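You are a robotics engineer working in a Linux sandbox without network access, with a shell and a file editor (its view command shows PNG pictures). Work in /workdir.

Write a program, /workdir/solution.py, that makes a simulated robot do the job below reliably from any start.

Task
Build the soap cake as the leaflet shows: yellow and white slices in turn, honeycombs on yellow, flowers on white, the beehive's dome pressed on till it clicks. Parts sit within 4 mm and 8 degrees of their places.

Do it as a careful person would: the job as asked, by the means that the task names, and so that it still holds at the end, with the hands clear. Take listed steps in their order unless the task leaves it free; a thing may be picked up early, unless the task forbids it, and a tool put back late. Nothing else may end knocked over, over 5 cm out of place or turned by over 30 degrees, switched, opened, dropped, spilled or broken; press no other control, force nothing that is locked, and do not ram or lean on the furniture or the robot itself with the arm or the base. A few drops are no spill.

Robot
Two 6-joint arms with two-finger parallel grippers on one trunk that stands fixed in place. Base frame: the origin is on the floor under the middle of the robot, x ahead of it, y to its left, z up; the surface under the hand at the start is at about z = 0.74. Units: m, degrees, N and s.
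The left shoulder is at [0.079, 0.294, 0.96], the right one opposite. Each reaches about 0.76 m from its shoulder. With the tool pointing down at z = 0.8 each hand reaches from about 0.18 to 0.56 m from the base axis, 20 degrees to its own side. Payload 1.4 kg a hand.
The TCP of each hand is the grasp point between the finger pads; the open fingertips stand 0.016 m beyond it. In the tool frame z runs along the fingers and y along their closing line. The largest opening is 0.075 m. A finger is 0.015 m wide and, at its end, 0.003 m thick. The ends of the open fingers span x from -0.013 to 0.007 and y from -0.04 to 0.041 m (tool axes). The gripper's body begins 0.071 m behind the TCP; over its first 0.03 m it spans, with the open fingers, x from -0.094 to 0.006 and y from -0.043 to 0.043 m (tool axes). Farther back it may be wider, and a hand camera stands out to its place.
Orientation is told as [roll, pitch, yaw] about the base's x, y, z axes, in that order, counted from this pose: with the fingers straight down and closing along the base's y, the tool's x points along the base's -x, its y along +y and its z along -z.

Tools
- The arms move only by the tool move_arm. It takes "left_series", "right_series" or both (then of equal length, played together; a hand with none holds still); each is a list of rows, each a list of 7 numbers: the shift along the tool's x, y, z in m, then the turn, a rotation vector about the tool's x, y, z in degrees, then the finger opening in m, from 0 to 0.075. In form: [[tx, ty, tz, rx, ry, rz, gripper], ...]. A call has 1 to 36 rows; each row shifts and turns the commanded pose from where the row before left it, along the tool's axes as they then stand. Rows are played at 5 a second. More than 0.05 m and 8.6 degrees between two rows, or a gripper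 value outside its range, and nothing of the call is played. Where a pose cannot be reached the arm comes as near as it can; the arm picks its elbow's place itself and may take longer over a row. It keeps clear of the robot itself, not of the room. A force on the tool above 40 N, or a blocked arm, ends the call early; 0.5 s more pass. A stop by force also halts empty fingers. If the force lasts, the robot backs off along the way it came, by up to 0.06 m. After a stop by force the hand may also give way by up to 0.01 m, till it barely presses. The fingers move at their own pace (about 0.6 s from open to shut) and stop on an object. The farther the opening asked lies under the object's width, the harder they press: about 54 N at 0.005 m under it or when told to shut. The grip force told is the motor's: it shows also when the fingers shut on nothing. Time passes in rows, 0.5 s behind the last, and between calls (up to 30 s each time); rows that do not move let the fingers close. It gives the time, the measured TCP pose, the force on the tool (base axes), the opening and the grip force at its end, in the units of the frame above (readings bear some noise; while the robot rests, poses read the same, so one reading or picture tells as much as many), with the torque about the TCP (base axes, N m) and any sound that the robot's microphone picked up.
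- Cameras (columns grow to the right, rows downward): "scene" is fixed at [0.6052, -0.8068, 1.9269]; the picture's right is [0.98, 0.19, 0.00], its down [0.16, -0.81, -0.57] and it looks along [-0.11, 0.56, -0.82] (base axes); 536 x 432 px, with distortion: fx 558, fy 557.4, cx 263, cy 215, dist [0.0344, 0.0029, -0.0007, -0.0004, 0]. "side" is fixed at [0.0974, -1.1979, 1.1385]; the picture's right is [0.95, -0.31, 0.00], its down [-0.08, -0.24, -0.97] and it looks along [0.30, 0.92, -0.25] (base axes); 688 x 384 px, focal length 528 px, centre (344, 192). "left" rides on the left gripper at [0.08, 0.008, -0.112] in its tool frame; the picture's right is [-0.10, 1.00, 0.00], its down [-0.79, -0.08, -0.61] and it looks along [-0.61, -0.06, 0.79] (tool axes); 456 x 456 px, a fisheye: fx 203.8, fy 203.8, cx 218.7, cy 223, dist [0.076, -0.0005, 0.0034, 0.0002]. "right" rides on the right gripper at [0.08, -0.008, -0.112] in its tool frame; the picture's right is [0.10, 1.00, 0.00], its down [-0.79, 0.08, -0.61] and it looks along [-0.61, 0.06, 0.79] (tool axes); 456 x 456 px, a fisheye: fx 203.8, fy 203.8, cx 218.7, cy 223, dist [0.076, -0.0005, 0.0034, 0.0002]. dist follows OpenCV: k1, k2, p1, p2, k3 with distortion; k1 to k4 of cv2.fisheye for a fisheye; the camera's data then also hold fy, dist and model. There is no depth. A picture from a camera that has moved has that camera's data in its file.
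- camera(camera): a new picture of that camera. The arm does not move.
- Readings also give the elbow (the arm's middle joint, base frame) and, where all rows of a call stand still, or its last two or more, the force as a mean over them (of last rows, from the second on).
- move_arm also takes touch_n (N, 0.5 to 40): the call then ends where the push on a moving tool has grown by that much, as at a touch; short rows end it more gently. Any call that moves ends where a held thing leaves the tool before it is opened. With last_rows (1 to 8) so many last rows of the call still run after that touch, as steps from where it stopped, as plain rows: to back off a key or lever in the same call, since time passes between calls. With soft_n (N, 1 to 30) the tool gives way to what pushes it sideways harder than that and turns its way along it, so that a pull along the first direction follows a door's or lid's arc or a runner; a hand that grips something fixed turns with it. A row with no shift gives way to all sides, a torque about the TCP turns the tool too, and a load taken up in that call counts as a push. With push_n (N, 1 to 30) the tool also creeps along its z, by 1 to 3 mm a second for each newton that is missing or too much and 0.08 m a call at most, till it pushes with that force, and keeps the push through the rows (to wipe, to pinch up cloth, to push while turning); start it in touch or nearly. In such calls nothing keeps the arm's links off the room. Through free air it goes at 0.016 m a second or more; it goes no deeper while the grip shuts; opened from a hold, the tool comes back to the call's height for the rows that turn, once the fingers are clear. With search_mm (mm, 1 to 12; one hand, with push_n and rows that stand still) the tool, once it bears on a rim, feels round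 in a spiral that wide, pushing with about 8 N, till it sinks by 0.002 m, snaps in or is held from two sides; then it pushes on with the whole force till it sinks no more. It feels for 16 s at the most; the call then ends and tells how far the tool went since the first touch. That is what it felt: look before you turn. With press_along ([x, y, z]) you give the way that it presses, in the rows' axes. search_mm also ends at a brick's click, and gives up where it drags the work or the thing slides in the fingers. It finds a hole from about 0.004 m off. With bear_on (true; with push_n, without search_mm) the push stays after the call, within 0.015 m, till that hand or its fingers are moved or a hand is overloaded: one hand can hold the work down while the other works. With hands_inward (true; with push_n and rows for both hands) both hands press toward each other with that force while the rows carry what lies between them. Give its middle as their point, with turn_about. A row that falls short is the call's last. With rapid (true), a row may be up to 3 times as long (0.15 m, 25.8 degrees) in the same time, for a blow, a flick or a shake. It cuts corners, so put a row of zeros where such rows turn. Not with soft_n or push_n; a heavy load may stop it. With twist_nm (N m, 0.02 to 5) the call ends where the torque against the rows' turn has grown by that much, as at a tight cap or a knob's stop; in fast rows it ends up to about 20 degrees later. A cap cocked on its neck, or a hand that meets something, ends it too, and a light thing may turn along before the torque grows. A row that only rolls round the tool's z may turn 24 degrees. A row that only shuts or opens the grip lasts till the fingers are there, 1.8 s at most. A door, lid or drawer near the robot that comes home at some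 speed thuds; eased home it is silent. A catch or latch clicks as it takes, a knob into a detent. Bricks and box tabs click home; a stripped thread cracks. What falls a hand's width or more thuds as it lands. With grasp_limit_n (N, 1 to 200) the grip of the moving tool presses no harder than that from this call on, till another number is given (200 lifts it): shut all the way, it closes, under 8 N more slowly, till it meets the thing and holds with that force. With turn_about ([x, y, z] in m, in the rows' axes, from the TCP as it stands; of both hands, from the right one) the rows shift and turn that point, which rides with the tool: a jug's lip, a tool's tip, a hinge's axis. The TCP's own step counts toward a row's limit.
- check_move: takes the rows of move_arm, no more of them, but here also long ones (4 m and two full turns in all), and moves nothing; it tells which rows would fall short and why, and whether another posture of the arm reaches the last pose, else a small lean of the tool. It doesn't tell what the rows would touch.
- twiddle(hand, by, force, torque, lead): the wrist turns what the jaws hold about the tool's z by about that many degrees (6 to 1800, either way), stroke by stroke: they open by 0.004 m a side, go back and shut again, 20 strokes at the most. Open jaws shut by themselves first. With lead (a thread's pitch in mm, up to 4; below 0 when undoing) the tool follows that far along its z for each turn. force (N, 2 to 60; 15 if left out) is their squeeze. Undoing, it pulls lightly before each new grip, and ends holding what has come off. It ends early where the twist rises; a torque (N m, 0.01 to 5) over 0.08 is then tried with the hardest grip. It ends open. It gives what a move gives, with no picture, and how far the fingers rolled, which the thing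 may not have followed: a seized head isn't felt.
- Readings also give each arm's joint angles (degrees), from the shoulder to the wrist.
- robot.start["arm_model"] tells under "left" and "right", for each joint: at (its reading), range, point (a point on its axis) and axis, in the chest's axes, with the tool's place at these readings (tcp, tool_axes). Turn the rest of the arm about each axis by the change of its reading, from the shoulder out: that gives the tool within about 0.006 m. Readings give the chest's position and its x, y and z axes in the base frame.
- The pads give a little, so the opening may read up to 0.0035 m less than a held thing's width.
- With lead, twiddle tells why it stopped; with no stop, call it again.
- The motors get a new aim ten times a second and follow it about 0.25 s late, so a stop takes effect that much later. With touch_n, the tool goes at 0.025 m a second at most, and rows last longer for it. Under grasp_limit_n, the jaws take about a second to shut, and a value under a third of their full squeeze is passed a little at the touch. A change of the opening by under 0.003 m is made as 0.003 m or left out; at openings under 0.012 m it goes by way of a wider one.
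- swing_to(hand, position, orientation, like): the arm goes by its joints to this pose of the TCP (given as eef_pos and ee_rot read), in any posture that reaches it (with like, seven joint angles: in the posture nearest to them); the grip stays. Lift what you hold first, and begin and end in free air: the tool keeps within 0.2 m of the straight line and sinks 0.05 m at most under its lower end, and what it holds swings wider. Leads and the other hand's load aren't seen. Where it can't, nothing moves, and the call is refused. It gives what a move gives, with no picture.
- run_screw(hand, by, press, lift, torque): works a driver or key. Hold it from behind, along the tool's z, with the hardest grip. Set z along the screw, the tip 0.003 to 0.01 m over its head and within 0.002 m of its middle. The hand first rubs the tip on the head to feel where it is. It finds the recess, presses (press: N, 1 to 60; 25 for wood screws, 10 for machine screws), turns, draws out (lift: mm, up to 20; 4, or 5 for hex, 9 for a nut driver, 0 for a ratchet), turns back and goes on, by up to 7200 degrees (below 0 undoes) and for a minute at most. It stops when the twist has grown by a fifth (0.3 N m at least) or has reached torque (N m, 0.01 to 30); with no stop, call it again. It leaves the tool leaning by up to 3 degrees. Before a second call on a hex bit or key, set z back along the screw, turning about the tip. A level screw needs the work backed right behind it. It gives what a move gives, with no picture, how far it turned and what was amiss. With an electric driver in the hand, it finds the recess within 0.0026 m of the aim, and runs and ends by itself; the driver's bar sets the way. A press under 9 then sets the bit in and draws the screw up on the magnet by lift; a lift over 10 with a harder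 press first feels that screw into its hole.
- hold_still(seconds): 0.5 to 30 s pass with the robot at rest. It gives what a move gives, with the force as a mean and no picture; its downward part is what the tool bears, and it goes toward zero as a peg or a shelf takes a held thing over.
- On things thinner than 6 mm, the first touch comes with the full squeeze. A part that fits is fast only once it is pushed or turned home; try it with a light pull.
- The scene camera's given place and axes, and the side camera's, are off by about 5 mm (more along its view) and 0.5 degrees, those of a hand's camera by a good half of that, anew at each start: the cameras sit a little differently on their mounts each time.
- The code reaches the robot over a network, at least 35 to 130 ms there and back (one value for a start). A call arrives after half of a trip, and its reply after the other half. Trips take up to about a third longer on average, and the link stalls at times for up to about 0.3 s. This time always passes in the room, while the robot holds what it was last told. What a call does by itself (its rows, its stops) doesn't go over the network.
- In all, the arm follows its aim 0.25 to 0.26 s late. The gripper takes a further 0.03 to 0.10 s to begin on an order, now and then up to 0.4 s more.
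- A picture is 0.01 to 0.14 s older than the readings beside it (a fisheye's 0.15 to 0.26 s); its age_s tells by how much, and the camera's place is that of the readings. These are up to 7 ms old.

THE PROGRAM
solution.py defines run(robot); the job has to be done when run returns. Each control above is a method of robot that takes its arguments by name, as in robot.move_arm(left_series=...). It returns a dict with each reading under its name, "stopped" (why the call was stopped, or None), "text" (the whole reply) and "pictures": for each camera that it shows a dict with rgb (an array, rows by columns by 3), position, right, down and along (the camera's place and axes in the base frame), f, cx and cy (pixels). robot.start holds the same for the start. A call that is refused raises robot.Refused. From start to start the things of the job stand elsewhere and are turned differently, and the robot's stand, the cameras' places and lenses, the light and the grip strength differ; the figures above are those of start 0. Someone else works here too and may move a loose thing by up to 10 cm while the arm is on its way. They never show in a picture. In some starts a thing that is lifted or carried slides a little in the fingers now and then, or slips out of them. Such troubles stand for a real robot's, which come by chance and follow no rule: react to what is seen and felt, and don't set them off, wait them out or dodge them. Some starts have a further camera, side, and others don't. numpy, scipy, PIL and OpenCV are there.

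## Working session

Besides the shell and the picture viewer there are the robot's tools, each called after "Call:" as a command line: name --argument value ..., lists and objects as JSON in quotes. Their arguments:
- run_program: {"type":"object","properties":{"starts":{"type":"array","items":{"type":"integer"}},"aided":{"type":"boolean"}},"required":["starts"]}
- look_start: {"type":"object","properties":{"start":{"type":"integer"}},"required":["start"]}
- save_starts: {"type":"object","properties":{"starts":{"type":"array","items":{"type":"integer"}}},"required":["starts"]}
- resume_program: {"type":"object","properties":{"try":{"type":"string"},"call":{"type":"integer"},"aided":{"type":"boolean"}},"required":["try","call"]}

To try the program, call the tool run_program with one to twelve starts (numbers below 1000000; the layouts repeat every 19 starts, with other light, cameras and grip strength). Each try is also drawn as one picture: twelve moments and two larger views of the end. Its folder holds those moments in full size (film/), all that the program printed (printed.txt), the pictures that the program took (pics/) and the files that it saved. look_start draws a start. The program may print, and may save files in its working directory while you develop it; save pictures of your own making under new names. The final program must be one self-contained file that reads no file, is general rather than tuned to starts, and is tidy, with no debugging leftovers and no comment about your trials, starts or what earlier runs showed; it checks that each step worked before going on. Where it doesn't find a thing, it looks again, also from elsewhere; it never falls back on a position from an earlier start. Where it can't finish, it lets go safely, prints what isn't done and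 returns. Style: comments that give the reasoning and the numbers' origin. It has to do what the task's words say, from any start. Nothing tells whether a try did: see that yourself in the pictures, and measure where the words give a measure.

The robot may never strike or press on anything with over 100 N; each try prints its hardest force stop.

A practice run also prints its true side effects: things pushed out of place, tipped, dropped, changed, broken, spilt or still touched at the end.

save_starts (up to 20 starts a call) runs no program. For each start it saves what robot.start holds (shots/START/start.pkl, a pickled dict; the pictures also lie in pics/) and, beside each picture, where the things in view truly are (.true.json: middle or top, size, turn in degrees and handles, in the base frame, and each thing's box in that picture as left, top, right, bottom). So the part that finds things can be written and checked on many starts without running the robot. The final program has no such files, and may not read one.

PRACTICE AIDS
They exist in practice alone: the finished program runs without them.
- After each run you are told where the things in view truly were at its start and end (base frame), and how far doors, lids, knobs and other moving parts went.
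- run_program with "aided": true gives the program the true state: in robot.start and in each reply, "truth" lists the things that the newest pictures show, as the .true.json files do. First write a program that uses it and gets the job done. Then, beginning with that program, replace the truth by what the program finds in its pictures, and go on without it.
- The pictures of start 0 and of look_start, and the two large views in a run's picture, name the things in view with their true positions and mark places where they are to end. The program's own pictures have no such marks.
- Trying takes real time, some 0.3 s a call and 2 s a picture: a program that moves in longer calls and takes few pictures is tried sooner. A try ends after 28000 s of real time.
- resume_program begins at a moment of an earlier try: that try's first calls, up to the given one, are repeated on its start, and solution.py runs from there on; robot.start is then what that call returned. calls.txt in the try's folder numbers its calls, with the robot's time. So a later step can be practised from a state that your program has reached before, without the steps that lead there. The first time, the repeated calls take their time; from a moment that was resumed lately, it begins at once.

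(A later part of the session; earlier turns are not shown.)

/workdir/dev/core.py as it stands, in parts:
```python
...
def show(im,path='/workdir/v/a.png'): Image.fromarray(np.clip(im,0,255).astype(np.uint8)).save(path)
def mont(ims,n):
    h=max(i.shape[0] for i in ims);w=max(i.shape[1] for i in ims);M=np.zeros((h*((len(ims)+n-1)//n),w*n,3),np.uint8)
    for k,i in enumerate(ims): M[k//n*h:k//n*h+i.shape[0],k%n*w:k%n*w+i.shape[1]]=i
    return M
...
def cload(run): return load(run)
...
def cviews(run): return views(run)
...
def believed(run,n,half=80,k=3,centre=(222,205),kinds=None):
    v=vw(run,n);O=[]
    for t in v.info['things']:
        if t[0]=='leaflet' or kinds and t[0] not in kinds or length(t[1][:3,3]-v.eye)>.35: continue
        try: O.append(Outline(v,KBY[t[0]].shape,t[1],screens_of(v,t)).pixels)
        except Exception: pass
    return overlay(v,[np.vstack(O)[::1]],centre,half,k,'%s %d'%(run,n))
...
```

View /workdir/runs/020_start88/film.png

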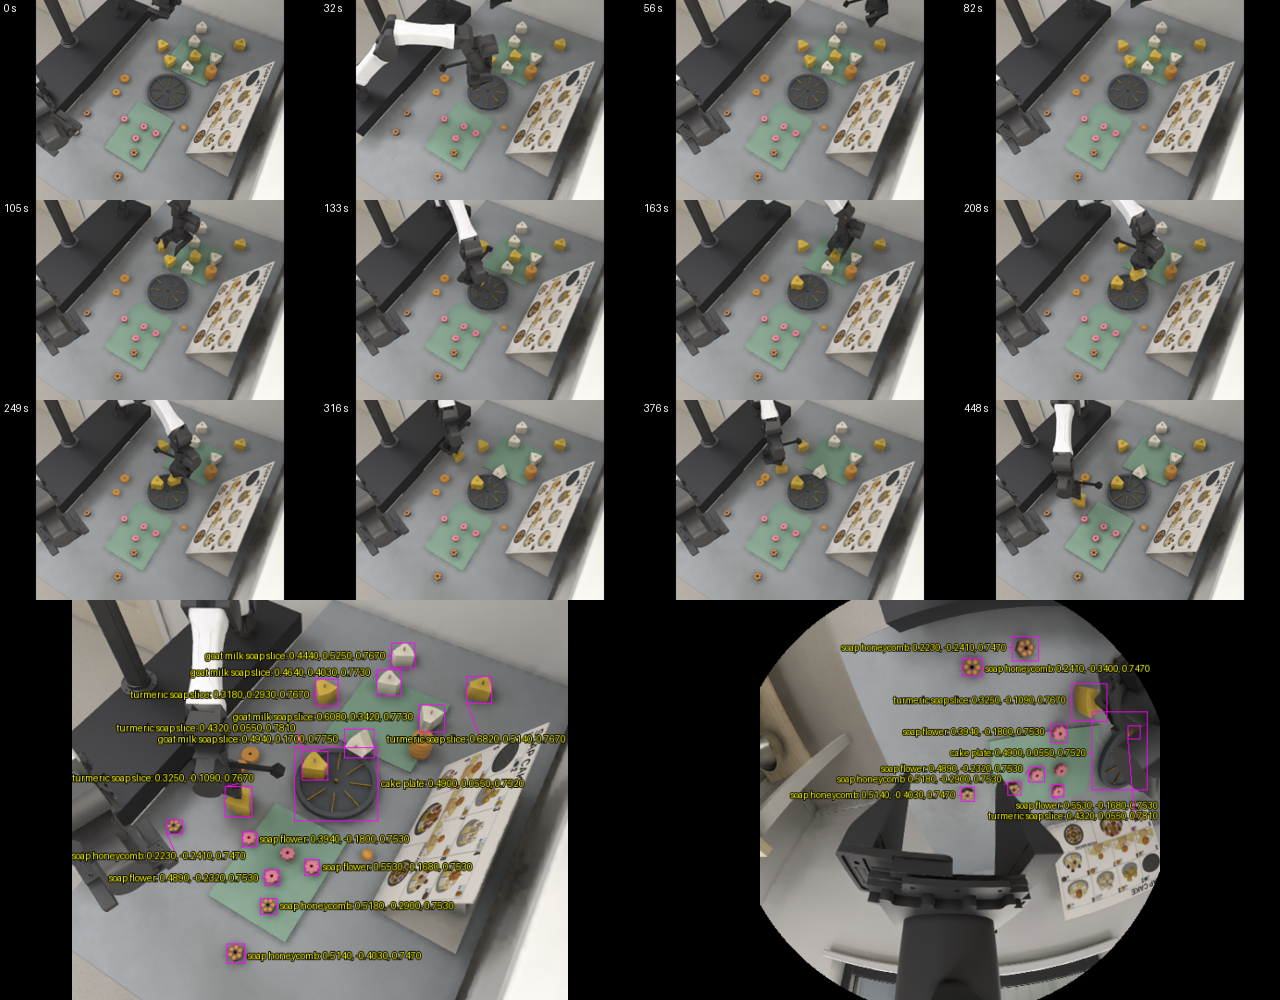

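```bash
cd /workdir/dev && awk '$1>=74 && $1<=85' ../runs/020_start88/trace.txt | cut -c1-150; python - <<'E'
from core import *
run='020_start88';L=cload(run)
for n in range(80,92):
    r=L[n][2]
    if 'left_width' in r: print(n,L[n][0],r['left_width'],r['left_finger_force'],r.get('heard'),r['left_eef_pos'])
V=cviews(run);print([n for n in V if 74<n<112])
N=[n for n in V if 78<n<112][:8]
show(mont([believed(run,n,110,1.45,(222,170)) for n in N],4))
import re
for d in sorted(glob.glob('/workdir/runs/0[12]*_*')):
    run=d.split('/')[-1]
    if run<'013': continue
    try: L=cload(run)
    except Exception: continue
    for n,(name,kw,r) in enumerate(L):
        if 'left the tool' in str(r.get('stopped')):
            s='left' if 'left_series' in kw else 'right';p=[x for _,_,x in L[:n] if s+'_width' in x][-1];q=[x for _,_,x in L[n+1:] if s+'_width' in x][:2]
            print(run,n,'width',p[s+'_width'],'->',r[s+'_width'],[x[s+'_width'] for x in q],'z %.3f'%r[s+'_eef_pos'][2],r.get('heard'))
E
```

```text
74  PLACED [0.9 -0.3 0.0] yaw 0.1 lean 0.1 trust 4
74 FETCH yellow slice [507 308 746] lean 0 left w 55 floor 24 head 89 tilt 8 slack 32
76    ground z 5.8 lean 0.4 -> z 6.0 swell -0.1%
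77     z 91.2 miss [1.3 0.8 -2.8] lead [0.9 0.6 -2.0] F [-4 -1 1]
78     z 80.2 miss [-1.0 0.3 -0.7] lead [0.2 0.7 -2.5] F [-0 -0 2]
80     z 50.2 miss [0.7 0.0 0.5] lead [0.7 0.7 -2.1] F [0 -0 2]
81     z 46.2 miss [0.8 0.1 0.9] lead [1.3 0.8 -1.5] F [-4 -0 0]
82    fingers 0.0 -> 54.5, 14 N
83    fingers 0.0 -> 54.2, 55 N
85 SETBACK the left arm stopped: stopped in row 6 (left hand): the held thing left the tool; the commanded pose is now the measured one 
80 move_arm 0.0671 0.1 None [0.5132, 0.3116, 0.7901]
81 move_arm 0.0671 0.1 None [0.5131, 0.3115, 0.7857]
82 move_arm 0.0545 13.8 None [0.5149, 0.312, 0.7853]
83 move_arm 0.0542 55.3 None [0.5148, 0.3117, 0.7854]
84 move_arm 0.0047 56.7 None [0.5144, 0.311, 0.8122]
85 swing_to 0.0047 56.9 None [0.5143, 0.3109, 0.812]
86 move_arm 0.0047 56.7 None [0.5132, 0.3109, 0.8383]
87 move_arm 0.0049 57.1 None [0.4903, 0.1119, 0.8637]
89 move_arm 0.0049 57.3 None [0.4881, 0.1091, 0.8519]
90 move_arm 0.0049 57.1 None [0.4885, 0.1082, 0.8421]
[76, 79, 88, 91, 96, 99, 104, 107, 110]
013_start2 130 width 0.0543 -> 0.0048 [0.0048, 0.0169] z 0.813 None
013_start2 301 width 0.0541 -> 0.0 [0.0, 0.0121] z 0.813 None
013_start3 297 width 0.0048 -> 0.0 [0.0, 0.012] z 0.831 None
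014_start0 79 width 0.0542 -> 0.0 [0.0, 0.067] z 0.855 None
014_start0 170 width 0.005 -> 0.0 [0.0, 0.018] z 0.936 thud
016_start37 428 width 0.0543 -> 0.0046 [0.0046, 0.0046] z 0.816 None
019_start57 298 width 0.0539 -> 0.0 [0.0, 0.0671] z 0.823 None
019_start67 654 width 0.0284 -> 0.0 [0.0, 0.041] z 0.792 thud
020_start78 88 width 0.0542 -> 0.0 [0.0, 0.067] z 0.862 None
020_start78 280 width 0.054 -> 0.0 [0.0, 0.067] z 0.863 None
020_start78 424 width 0.0528 -> 0.0 [0.0, 0.0664] z 0.908 None
020_start78 443 width 0.0532 -> 0.0 [0.0, 0.0658] z 0.898 None
020_start85 190 width 0.0048 -> 0.0 [0.0, 0.0181] z 0.891 None
020_start85 760 width 0.0292 -> 0.0 [0.0, 0.0425] z 0.839 None
020_start88 84 width 0.0542 -> 0.0047 [0.0047, 0.0047] z 0.812 None
```

View /workdir/v/a.png

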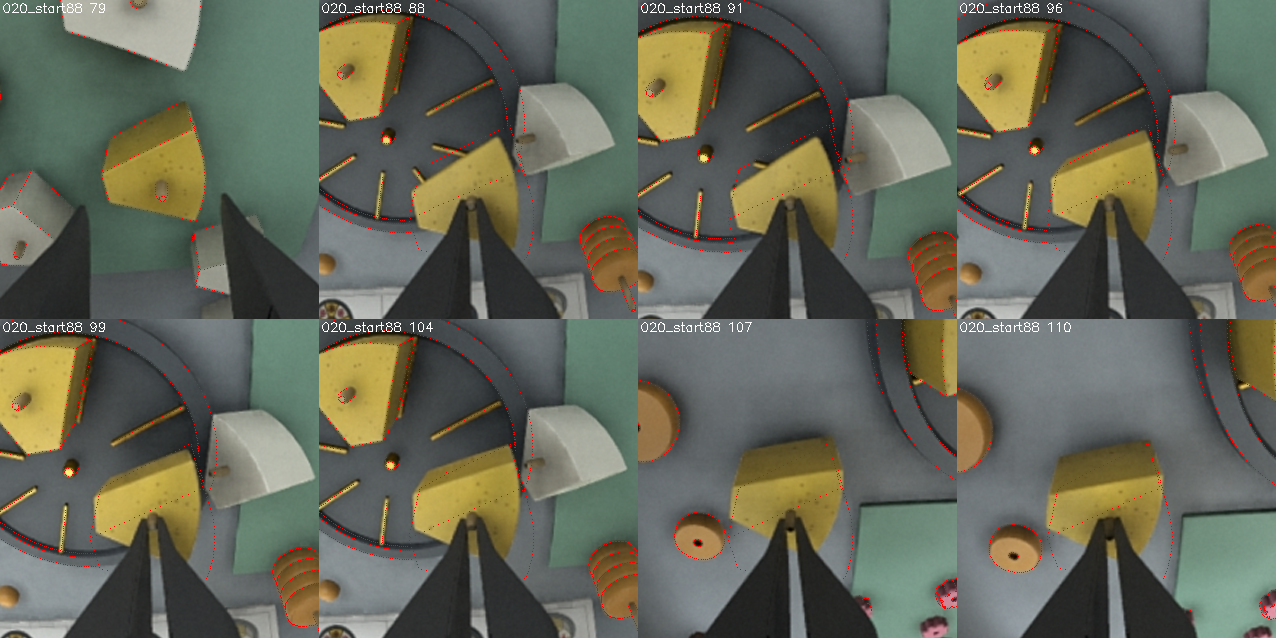

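```bash
cd /workdir/dev; grep -v "END\|fingers\|  z \|held" ../runs/020_start79/trace.txt | awk '$1>=605' | cut -c1-110 | head -14; cat ../src/24_gripper.py | sed -n 6,45p; grep -n "JOINT_LOW\|JOINT_HIGH\|^def raised\|^def shifted\|^def tool_axes" -A2 ../src/10_pose.py | head -30; grep -n "raised(" ../src/*.py | cut -c1-140
```

```text
607    sunk True [-0.2 -0.5 -0.3]
608    regain from 0.41 False
608    unsettle flower [482 -178 747] 
611    unsettle flower [481 -177 746] 
612  PLACED [-0.5 0.9 -0.0] yaw 29.7 lean 0.4 trust 4
612 FETCH honeycomb [360 -19 740] lean 0 left w 30 floor 3 head 77 tilt 8 slack 43
616    unsettle flower [477 -176 747] 
616    ground z -0.4 lean 0.4 -> z -0.1 swell -0.3%
625  DELIVER seat 14 [491 112 795] head -68 tilt 7 slack 29
633    sunk True [0.3 -0.5 -0.6]
634   distrust honeycomb [175 6 742] 1 -> 0
634    take [0.4 0.2 0.3] yaw 0.1 lean 0.7
638  PLACED [0.2 0.1 -0.0] yaw 0.3 lean 0.1 trust 4
640    ground z 1.4 lean 1.4 -> z 0.0 swell -0.2%
FINGER = [(15.0, -4.4, 2.6), (5.0, -14.4, 4.2), (-12.0, -25.9, 7.0), (-40.0, -45.3, 18.7),
          (-52.0, -70.0, 24.0), (-60.0, -97.0, 26.0), (-71.0, -97.0, 26.0)]
FINGER_FRONT = 6.2
CAMERA = [(90.0, -104.0), (103.0, -121.0), (83.0, -136.5), (70.0, -119.5)]      # x and z


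@functools.lru_cache(maxsize=None)
def finger_outline(opening):
    """The edges of both fingers that the own camera sees against what lies behind."""
    shape, near = Shape(), FINGER[:4]
    for side in (1, -1):
        corners = ([(back, 0, z) for z, back, _ in near[::-1]] + [(FINGER_FRONT, 0, near[0][0])]
                   + [(FINGER_FRONT, thick, z) for z, _, thick in near])
        corners = [(x, side * (opening / 2 + y), z) for x, y, z in corners]
        for start, end in zip(corners, corners[1:]):
            shape.line(start, end)
    return shape.done()


class Solid:
    """Blocks between pairs of like cross-sections, with points all along their edges."""

    def __init__(self, pairs):
        pairs = [np.array(pair, float) * MM for pair in pairs]
        self.blocks = Blocks.around([np.vstack(pair) for pair in pairs])
        ends = [(np.vstack([one, other, one]),
                 np.vstack([np.roll(one, 1, 0), np.roll(other, 1, 0), other]))
                for one, other in pairs]
        self.skin = np.vstack([np.linspace(start, end, int(length(end - start) / (7 * MM)) + 2)
                               for starts, stops in ends for start, end in zip(starts, stops)])


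def oblong(x_range, y_range, z):
    return [(x_range[i], y_range[j], z) for i, j in ((0, 0), (1, 0), (1, 1), (0, 1))]


@functools.lru_cache(maxsize=None)
def gripper(opening, with_camera=True):
    pairs = []
    for side in (1, -1):
27:def shifted(frame, shift):
28-    return pose(frame[:3, 3] + shift, frame[:3, :3])
29-
--
31:def raised(frame, height):
32-    return shifted(frame, UP * height)
33-
--
109:JOINT_LOW = np.array([-148, -88, -FOREARM_BEND / DEG, -178, -88, -118]) * DEG
110:JOINT_HIGH = np.array([148, 118, 85, -2, 88, 118]) * DEG
111-
112-
113:def tool_axes(heading, tilt):
114-    """Fingers that close level and lean from straight down by `tilt` toward `heading`."""
115-    return turn(UP * heading) @ turn([0, -tilt, 0]) @ DOWN
../src/10_pose.py:31:def raised(frame, height):
../src/50_hand.py:144:        goal = self.within_reach(raised(self.tool, height))
../src/50_hand.py:164:            level = raised(tool, start[2, 3] + (end - start)[2, 3] * share - tool[2, 3])
../src/70_plan.py:138:        way_down = (raised(tool, height) for height in np.arange(0, 0.13, 0.03))
../src/70_plan.py:139:        gap, higher = (self.obstacles.gap_to(body, raised(tool, up * MM)) / MM for up in (0, 5))
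../src/70_plan.py:145:            eye = raised(tool @ hand.mount, kind.shape.height - hold.floor + height)[:3, 3]
../src/70_plan.py:167:            tops = [hand.within_reach(raised(tool, max(height - tool[2, 3], 0)))
../src/80_job.py:133:        self.travel(hand, raised(planned @ hold.tool, depth + 30 * MM))
../src/80_job.py:145:                miss = hand.approach(raised(thing.frame @ hold.tool, height), 0.7)
```

```bash
cd /workdir/dev && grep -v "END\|fingers\|  z \|held" ../runs/020_start79/trace.txt | awk '$1>=560 && $1<=612' | cut -c1-110; python - <<'E'
from core import *
run='020_start79';V=cviews(run);N=[n for n in sorted(V) if 560<n];print(N)
show(mont([believed(run,n,130,1.22,(222,150)) for n in [n for n in N if n<600][-6:]+[N[-12],N[-1]]],4))
E
python - <<'E'
import glob,re
# where have things been moved from and to
for d in sorted(glob.glob('/workdir/runs/0[12]*_*')):
    try: L=open(d+'/trace.txt').read().split('\n')
    except Exception: continue
    if d[-13:]<'016' and 'start' in d[-13:][:9]: pass
    for i,l in enumerate(L):
        if 'is not seen where it was' in l and ' 5 -> ' in ''.join(L[i-4:i]) and d.split('/')[-1]>='018':
            a=[x for x in L[:i] if 'FETCH' in x][-1];b=[x for x in L[i:] if 'FETCH' in x][:1]
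            print(d.split('/')[-1],re.sub(r' lean.*','',a),'=>',[re.sub(r' lean.*','',x) for x in b])
E
```

```text
566  DELIVER spot [240 0 740] head 31 tilt 32 slack 40
573    sunk True [0.1 -0.4 -0.5]
578  PLACED [0.2 -0.0 -0.0] yaw 29.6 lean 0.7 trust 4
578 FETCH honeycomb [240 -0 740] lean 1 left w 30 floor 3 head -32 tilt 9 slack 62
582   distrust honeycomb [240 -0 740] 5 -> -1
582   distrust honeycomb [240 -0 740] 2 -> -3
582 SETBACK the honeycomb is not seen where it was 
585    unsettle yellow slice [489 -10 755] seated
587 FOUND 4 4444 4444 4 4 4 4 4441 4444
587 FETCH honeycomb [717 -254 740] lean 1 right w 30 floor 3 head -29 tilt 53 slack 28
591    ground z 0.4 lean 0.4 -> z 0.1 swell -0.3%
600  DELIVER spot [360 -20 740] head -13 tilt 50 slack 36
602    regain from 0.48 False
607    sunk True [-0.2 -0.5 -0.3]
608    regain from 0.41 False
608    unsettle flower [482 -178 747] 
611    unsettle flower [481 -177 746] 
612  PLACED [-0.5 0.9 -0.0] yaw 29.7 lean 0.4 trust 4
612 FETCH honeycomb [360 -19 740] lean 0 left w 30 floor 3 head 77 tilt 8 slack 43
[566, 568, 571, 574, 577, 582, 585, 587, 591, 594, 600, 602, 605, 608, 611, 616, 619, 625, 627, 630, 634, 637, 640, 643, 646, 649, 652, 655, 658, 661, 664, 667]
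019_start61 446 FETCH hive base [240 -0 739] => ['453 FETCH hive base [202 -59 737]']
019_start62 527 FETCH dome [645 -148 740] => ['532 FETCH dome [696 -131 738]']
019_start66 649 FETCH flower [473 -460 742] => ['656 FETCH flower [494 -405 742]']
019_start75 54 FETCH yellow slice [295 297 741] => ['61 FETCH yellow slice [502 315 746]']
020_start76 42 FETCH yellow slice [289 205 740] => ['49 FETCH yellow slice [505 314 746]']
020_start79 578 FETCH honeycomb [240 -0 740] => ['587 FETCH honeycomb [717 -254 740]']
020_start93 56 FETCH yellow slice [312 128 739] => ['61 FETCH yellow slice [352 68 740]']
```

View /workdir/v/a.png

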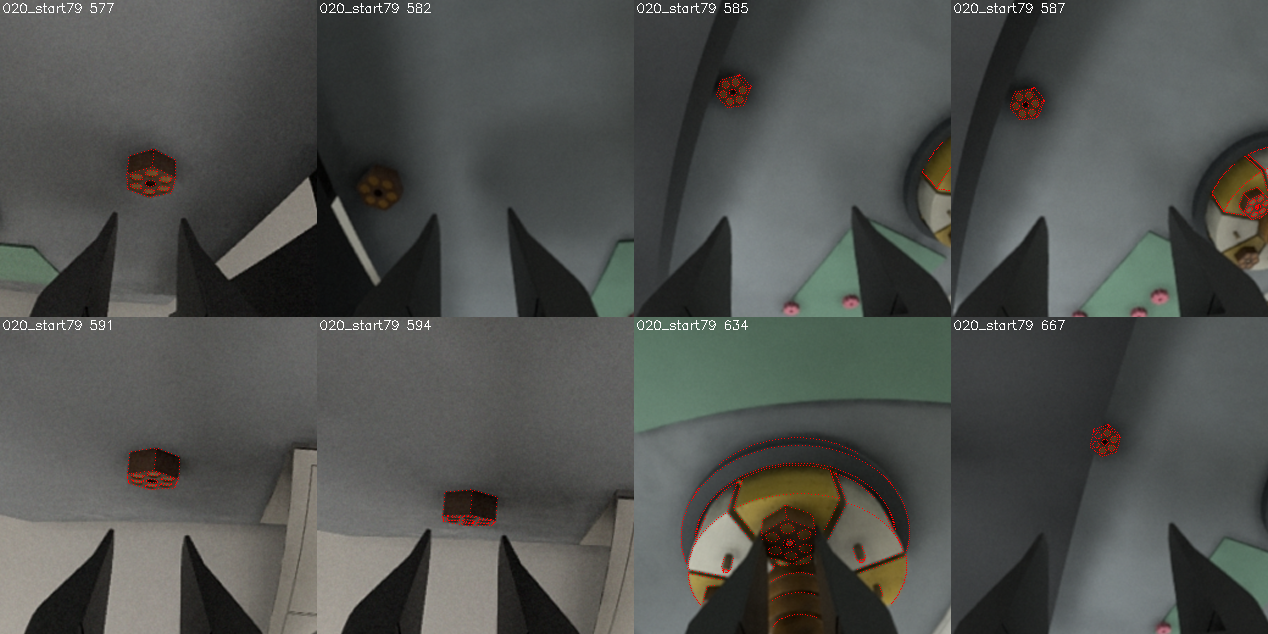

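```bash
cd /workdir && wc -l src/* && cat src/80_job.py
```

```text
    28 src/00_head.py
   161 src/10_pose.py
   137 src/20_shapes.py
    87 src/22_parts.py
    40 src/23_kinds.py
    56 src/24_gripper.py
    49 src/25_holds.py
   220 src/30_view.py
    60 src/35_topmap.py
   192 src/40_belief.py
   188 src/50_hand.py
   296 src/60_scene.py
   174 src/70_plan.py
   386 src/80_job.py
  2074 total
# ---------------------------------------------------------------------------------------------
# The job
# ---------------------------------------------------------------------------------------------

class Builder:
    """Knows the places of the cake, and fills them one carry at a time."""

    def __init__(self, robot):
        self.scene = Scene(robot)
        self.hands = self.scene.hands
        # Besides the foreseen setbacks: a refused call, and a picture that can't be worked out.
        self.troubles = (Setback, robot.Refused, ValueError, cv2.error)
        self.active = self.hands[0]
        self.plate = Seat(PLATE, None, np.eye(4))
        # Heights and radii are the parts' own. Yellow lies on the plate's axes, as in the leaflet.
        # Slices pass their neighbours and then the ribs; the hive the slices and then its peg.
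        slices = [Seat((YELLOW, WHITE)[sector % 2], self.plate,
                       flat_pose([*polar(61 * MM, sector * 45 * DEG), 14 * MM], sector * 45 * DEG),
                       [(40, 1.8), (5, 1.1)]) for sector in range(8)]
        hive = self.hive = Seat(HIVE, self.plate, pose(UP * 14 * MM), [(40, 1.8), (10.3, 1.1)])
        self.seats = slices + [hive] + [
            Seat(kind, hive, pose(UP * height * MM), [(96.6 - height, 0.9)])
            for kind, height in ((BIG_RING, 60), (SMALL_RING, 74), (DOME, 88))] + [
            Seat(COMB if seat.kind is YELLOW else FLOWER, seat, pose(UP * 40.4 * MM), [(14, 0.9)])
            for seat in slices]

    # Moving and looking

    def travel(self, hand, goal):
        """One hand works at a time; the other waits high up on its own side."""
        if self.active is not hand:
            self.park(self.active)
        self.active, hand.goal = hand, goal
        hand.follow(route(self.scene, hand, goal))

    def park(self, hand):
        hand.follow(route(self.scene, hand, hand.parked()))
        hand.restart()

    def look(self, hand):
        view = hand.photograph()
        self.scene.study(view)
        return view

    def look_at(self, x, y, distance=0.19, hands=None):
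        """Looks at a place on the table as steeply as a hand can, from over the tallest part."""
        point, obstacles, choices = np.array([x, y, TABLE]), self.scene.obstacles(), []
        for more, hand, tilt in itertools.product((0, 30, 60), hands or self.hands,
                                                  range(-10, 46, 5)):
            axes = tool_axes(hand.azimuth(point), tilt * DEG)
            tool = pose(point - axes @ [0.03, 0, distance + more * MM], axes)
            tool[2, 3] = max(tool[2, 3], TABLE + 0.14)
            if hand.slack(tool) > 5 * DEG:
                choices.append((abs(tilt - 5) + 12 * (hand is not self.active) + more, hand, tool))
        for _, hand, tool in sorted(choices, key=lambda choice: choice[0]):
            if obstacles.gap_to(gripper(75), tool) > 18 * MM:
                if hand.load is None:
                    hand.opening = OPEN
                self.travel(hand, tool)
                return self.look(hand)

    def hands_in_turn(self):
        return sorted(self.hands, key=lambda hand: hand is not self.active)

    def knows_plate(self):
        scene = self.scene
        return scene.leaflet and scene.plate.trust > 0 and all(hand.tied for hand in self.hands)

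    def find_plate(self):
        """The plate and the leaflet behind it. Both cameras see the plate, which ties the arms."""
        scene = self.scene
        for x, y in itertools.product((0.46, 0.4, 0.52), (0.06, -0.1, 0.22)):
            if scene.plate is None or scene.plate.trust < 0:
                self.look_at(x, y)
        for ahead, aside in itertools.product((0.0, 0.05, -0.05), (0, 0.07, -0.07)):
            for hand in self.hands_in_turn() if scene.plate else []:
                self.look_at(*scene.plate.position[:2] + [ahead, aside + 0.05 * hand.sign],
                             hands=[hand])
            if self.knows_plate():
                self.plate.part = scene.plate
                return
        raise Setback("the plate or the leaflet is not to be seen")

    def confirm_parts(self):
        for thing in list(self.scene.things):
            if thing.trust == 0 and thing.kind in self.scene.lacking():
                self.look_at(*thing.position[:2], 0.15)

    def search_cake(self):
        """A part that fell over the plate may lie on it, on the slices or even on its seat."""
        scene, plate = self.scene, self.scene.plate.position
        for hand in self.hands_in_turn():
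            view = scene.lacking() and self.look_at(*plate[:2], hands=[hand])
            if view:
                found = [entry for height in (14, 54.4)
                         for entry in scene.candidates(view, scene.lacking(), TABLE + height * MM)
                         if length(entry[1][:2, 3] - plate[:2]) < 85 * MM]
                found += [(seat.kind, seat.frame, spread([3, 3, 20], 2))
                          for seat in self.empty_seats()
                          if seat.base.part and seat.kind in scene.lacking()]
                scene.admit(view, found, 0.4)

    def find_parts(self):
        """Looks for what is lacking till it is seen twice: first round where things have fallen or
        were moved from, then over the table in rows, more densely each time."""
        scene = self.scene
        while scene.losses:
            place = scene.losses.pop()[:2]
            for offset in [(0, 0), (0.02, 0.02), *circle(4) * 0.09]:
                if scene.lacking():
                    self.look_at(*place + offset, 0.17)
                if np.any(offset) and length(place - scene.plate.position[:2]) < 0.13:
                    self.search_cake()
                    break
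        for xs, ys in (((0.28, 0.47, 0.66), (0.46, 0.25, 0.0, -0.25, -0.46)),
                       ((0.37, 0.56, 0.74), (-0.55, -0.35, -0.13, 0.13, 0.35, 0.55))):
            self.confirm_parts()
            for row, y in enumerate(ys):
                for x in xs[::-1 if row % 2 else 1]:
                    if scene.lacking():
                        self.look_at(x, scene.middle + y)
        self.search_cake()
        self.confirm_parts()
        scene.losses.clear()

    # Carrying one part

    def fetch(self, thing, hand, hold):
        """Takes a part, unless it proves to lie otherwise than was planned for."""
        depth = thing.kind.shape.height - hold.floor
        hand.opening = spare(hold.width, True)
        planned = thing.frame
        self.travel(hand, raised(planned @ hold.tool, depth + 30 * MM))
        for heights in ((depth + 15 * MM, depth + 4 * MM), (4 * MM, 0)):
            view = self.look(hand)
            if thing.seen is not view:
                self.scene.distrust(thing, 2)
                raise Setback(f"the {thing.kind.name} is not seen where it was")
            if heights[-1]:
                self.scene.ground(view, thing)
            moved = twist_between(planned, thing.frame)
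            if length(moved[3:]) > 6 * MM or length(moved[:3]) > 12 * DEG:
                return
            for height in heights:
                miss = hand.approach(raised(thing.frame @ hold.tool, height), 0.7)
        if length(miss) > 2.5 * MM:
            hand.approach(thing.frame @ hold.tool, 0)
        hand.hold = copy.copy(hold)
        for force in (10, 200):     # gently first: a round part that is met off centre shoots away
            hand.set_fingers(0.0, grasp_limit_n=force)
        if not max(hold.width - 6.5 * MM, MM) < hand.width < hold.width + 3 * MM:
            thing.loosen(Thing.SHOVE)       # the pads give by up to 3.5 mm, so it isn't held so
            raise Setback(f"the fingers shut to {hand.width / MM:.1f} mm on the {thing.kind.name}")
        # The fingers push it to their middle and square to their faces.
        thing.pass_to(hand, spread([2, 1.5, 3], [0.6, 2, 0.6]))
        hand.load, thing.seated = thing, False
        hand.rise(30 * MM)
        self.check_load(hand)

    def check_load(self, hand):
        """Measures anew how the load sits in the fingers, and where all around it stands."""
        thing, plate = hand.load, self.scene.plate.position
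        thing.loosen(spread(0.5, 0.2))
        view = self.look(hand)
        if not hand.grips():
            raise Setback(f"the {thing.kind.name} has slipped out")
        hand.hold.tool = inverse(thing.local)
        if length(self.scene.plate.position - plate) > 8 * MM:
            raise Setback("the plate has moved")
        return view

    def deliver(self, hand, seat, spin):
        """Where the load is held up, it is tried again a little aside: first along the camera's
        sight, which is judged worst, then across it."""
        thing, top = hand.load, seat.gates[0, 0]
        for aside in np.array([(0, 0), (0, 0), (1.4, 0), (-1.4, 0), (0, 1.2), (0, -1.2)]) * MM:
            def over(height):
                tool = seat.frame @ spin @ inverse(thing.local)
                return shifted(tool, aside @ [np.cross(tool[:3, 1], UP), tool[:3, 1]] + UP * height)

            self.travel(hand, hand.within_reach(over(top + 28 * MM)))
            view = self.check_load(hand)
            if seat.base and not any(other.seen is view for other in self.scene.cake()):
                self.scene.plate.trust = -1
                raise Setback("the plate is not seen where it was")
            if aside.any() and thing.seen is not view:
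                break       # it has shifted in the fingers in some unknown way
            hand.approach(over(top + 17 * MM), 0.9)
            down = self.lower(hand, over, seat)
            if thing.kind is DOME and seat.base:
                down = thing.clicked or down and self.press(hand, over)
            if down or not seat.base and hand.miss(over(0))[2] > -MAT - 4 * MM:
                return self.release(hand, seat)     # a mat that wasn't noticed will do, too
            if not seat.base:
                break
        raise Jam(f"the {thing.kind.name} did not go down")

    def lower(self, hand, over, seat):
        """Takes the load down through the gates; tells whether nothing held it up."""
        ends = [*seat.gates[1:, 0] + 17 * MM, 0.0]
        for (gate, play), end in zip(seat.gates, ends):
            for attempt in range(5):
                if attempt:
                    hand.approach(over(gate + 18 * MM), 0)
                hand.approach(over(gate + 9 * MM), 0.6)
                self.check_load(hand)
                if length(hand.approach(over(gate + 3 * MM), 0.5)[:2]) < play * (1 + attempt / 4):
                    break
            start = max(gate - 5 * MM, end)
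            for height in np.linspace(start, end, int(np.ceil((start - end) / (14 * MM))) + 1):
                if not hand.sink(over(height)):
                    return False
        return True

    def press(self, hand, over):
        """The task gives up to about 25 N for such a fit; the robot stops by itself at 40 N."""
        for force in range(8, 36, 3):
            if not hand.load.clicked and hand.push < 35:
                hand.push_down(force)
        hand.approach(over(0), 0)
        return hand.load.clicked

    def release(self, hand, seat=None):
        """A part that went down all the way is on its seat, unless the pictures show otherwise."""
        with contextlib.suppress(Setback):      # it is down, so it needs the fingers no more
            self.check_load(hand)
        thing, hand.load = hand.load, None
        thing.pass_to(None, spread(2, [1, 1, 2]))
        if seat and seat.base and seat.misfit(thing) < 1.5:
            seat.take(thing)
        elif seat and lean_of(seat.tipped) > 0:
            thing.local = flat_pose([*thing.position[:2], TABLE], yaw_of(thing.frame))
            thing.loosen(Thing.SHOVE)
        hand.set_fingers(spare(hand.hold.width, False))
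        hand.rise(thing.kind.shape.height - hand.hold.floor + 25 * MM)
        self.look(hand)
        hand.restart()

    def set_down(self, hand):
        """Puts the load on a free place of the table. If the fingers or the camera would get there
        first, it is tipped so that they rise, and let go with its edge 1.5 mm over the table."""
        thing, spots = hand.load, free_spots(self.scene, hand.load.kind)
        for lean in np.array([0, 8, 16, 24]) * DEG:
            lift = (lean > 0) * 1.5 * MM + thing.kind.outer * np.sin(lean)
            for spot in spots:
                spot.tipped = pose(UP * lift, turn(thing.local[1, :3] * lean))
            plan = Plan(self.scene, thing, spots)
            if plan.cost < np.inf:
                return self.deliver(hand, plan.seat, plan.spin)
        raise Setback(f"there is no place to put the {thing.kind.name} down")

    # Keeping track of the whole

    def is_filled(self, seat):
        """Gives up a part that has left its seat, and takes one that is found there. The hive's
        round parts and a slice under its topping have no way to leave."""
        part, base = seat.part, seat.base.part
        if part:
            fast = not part.kind.period or not part.play.any()
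            if not (base and part in self.scene.things and (fast or seat.misfit(part) < 1)):
                seat.part, part.seated = None, False
        for thing in self.scene.of_kind(seat.kind):
            if base and not seat.part and not thing.holder and (
                    thing.clicked if thing.kind is DOME else seat.misfit(thing) < 0.75):
                seat.take(thing)
        return seat.part is not None

    def empty_seats(self):
        return [seat for seat in self.seats if not self.is_filled(seat)]

    def hemmed_in(self):
        """A loose part behind the plate that a hand can take now, but not over the whole cake."""
        plate = self.scene.plate
        cake = Blocks.around([prism(circle(12) * radius, 0, top) * MM
                              for radius, top in ((92, 72), (32, 126))]).placed(plate.frame)
        for thing in self.scene.things:
            x, y, z = thing.position - plate.position
            if thing.kind in PARTS and not thing.seated and x > 0 and abs(y) < 0.25:
                spots = free_spots(self.scene, thing.kind)
                if (Plan(self.scene, thing, spots, [cake]).cost
                        > Plan(self.scene, thing, spots).cost + Plan.CARRY):
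                    return thing

    def advance(self, seats):
        """One carry toward filling one of these seats."""
        kind, held = seats[0].kind, self.active.load
        if held and held.kind is not kind:
            return self.set_down(self.active)
        loose = [thing for thing in self.scene.of_kind(kind) if not thing.seated]
        if not loose:
            return self.find_parts()
        self.shift([held] if held else loose, seats)

    def shift(self, things, seats):
        """Makes the first carry of the cheapest plan, planned anew for the hold as it came."""
        plan = min((Plan(self.scene, thing, seats) for thing in things), key=lambda plan: plan.cost)
        thing = plan.thing
        if plan.cost < np.inf and not thing.holder:
            self.fetch(thing, plan.hand, plan.hold)
            if not thing.holder:
                return
            plan = Plan(self.scene, thing, seats)
        if plan.cost < np.inf:
            return self.deliver(plan.hand, plan.seat, plan.spin)
        if not thing.holder:        # a closer look may show that it is in reach after all
            nearest = min(self.hands, key=lambda hand: length(hand.base[:3, 3] - thing.position))
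            view = self.look_at(*thing.position[:2], 0.12, [nearest])
            if view and thing.seen is view:
                self.scene.ground(view, thing)
        raise Jam(f"no hold takes the {thing.kind.name} to its place")

    def recover(self, setback):
        """Gets the hand clear, and rid of a load that can't go on as it is."""
        print(setback)
        scene, hand = self.scene, self.active
        scene.mishaps.append((hand, hand.goal))
        if hand.load and hand.load.clicked:     # lifting it would pull the whole hive out
            self.release(hand)
        if hand.load and not hand.grips():
            scene.things.remove(hand.load)
            scene.losses.append(hand.load.position)
            hand.load = None
        if hand.load is None and hand.opening == 0:
            hand.set_fingers(spare(hand.hold.width, True))
        hand.rise(30 * MM)
        if hand.load and (isinstance(setback, Jam) or not self.knows_plate()):
            self.set_down(hand)

    def step(self):
        """Does the next thing that is needed; tells when the cake is found to be complete."""
        held = self.active.load
        if not held and not (self.plate.part and self.knows_plate()):
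            self.find_plate()
            self.find_parts()
        if not held and self.scene.losses:      # what has gone may now lie in the way
            self.find_parts()
        empty = self.empty_seats()
        thing = None if held or self.hive.part else self.hemmed_in()
        if thing:
            self.shift([thing], free_spots(self.scene, thing.kind))
            return False
        if empty:
            kind = min((seat.kind for seat in empty), key=PARTS.index)
            self.advance([seat for seat in empty if seat.kind is kind])
            return False
        for hand in self.hands_in_turn():
            self.look_at(*self.scene.plate.position[:2], hands=[hand])
        return not self.empty_seats()

    def build(self):
        """Steps on till the cake is complete, or 16 steps in a row have brought it no further."""
        for hand in self.hands:
            hand.restart()
            with contextlib.suppress(Setback):      # any place high up will do to begin with
                hand.follow(hand.swing(hand.tool, hand.parked()))
        setback, fewest, idle = None, len(self.seats), 0
        while idle < 16:
            try:
                if setback:
                    self.recover(setback)
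                setback = None
                if self.step():
                    break
            except self.troubles as error:
                setback = error
            empty = len(self.empty_seats())
            fewest, idle = min(fewest, empty), 0 if empty < fewest else idle + 1

    def finish(self):
        """Leaves the hands empty and clear, and tells what isn't done."""
        for _ in range(4):
            with contextlib.suppress(*self.troubles):
                if self.active.load or self.active.opening == 0:
                    self.recover(Jam("the job is given up"))
                self.park(self.active)
                break
        missing = [seat.kind.name for seat in self.empty_seats()]
        print("not in place: " + ", ".join(missing) if missing else "the cake is complete")


def run(robot):
    builder = Builder(robot)
    try:
        builder.build()
    finally:
        builder.finish()
```

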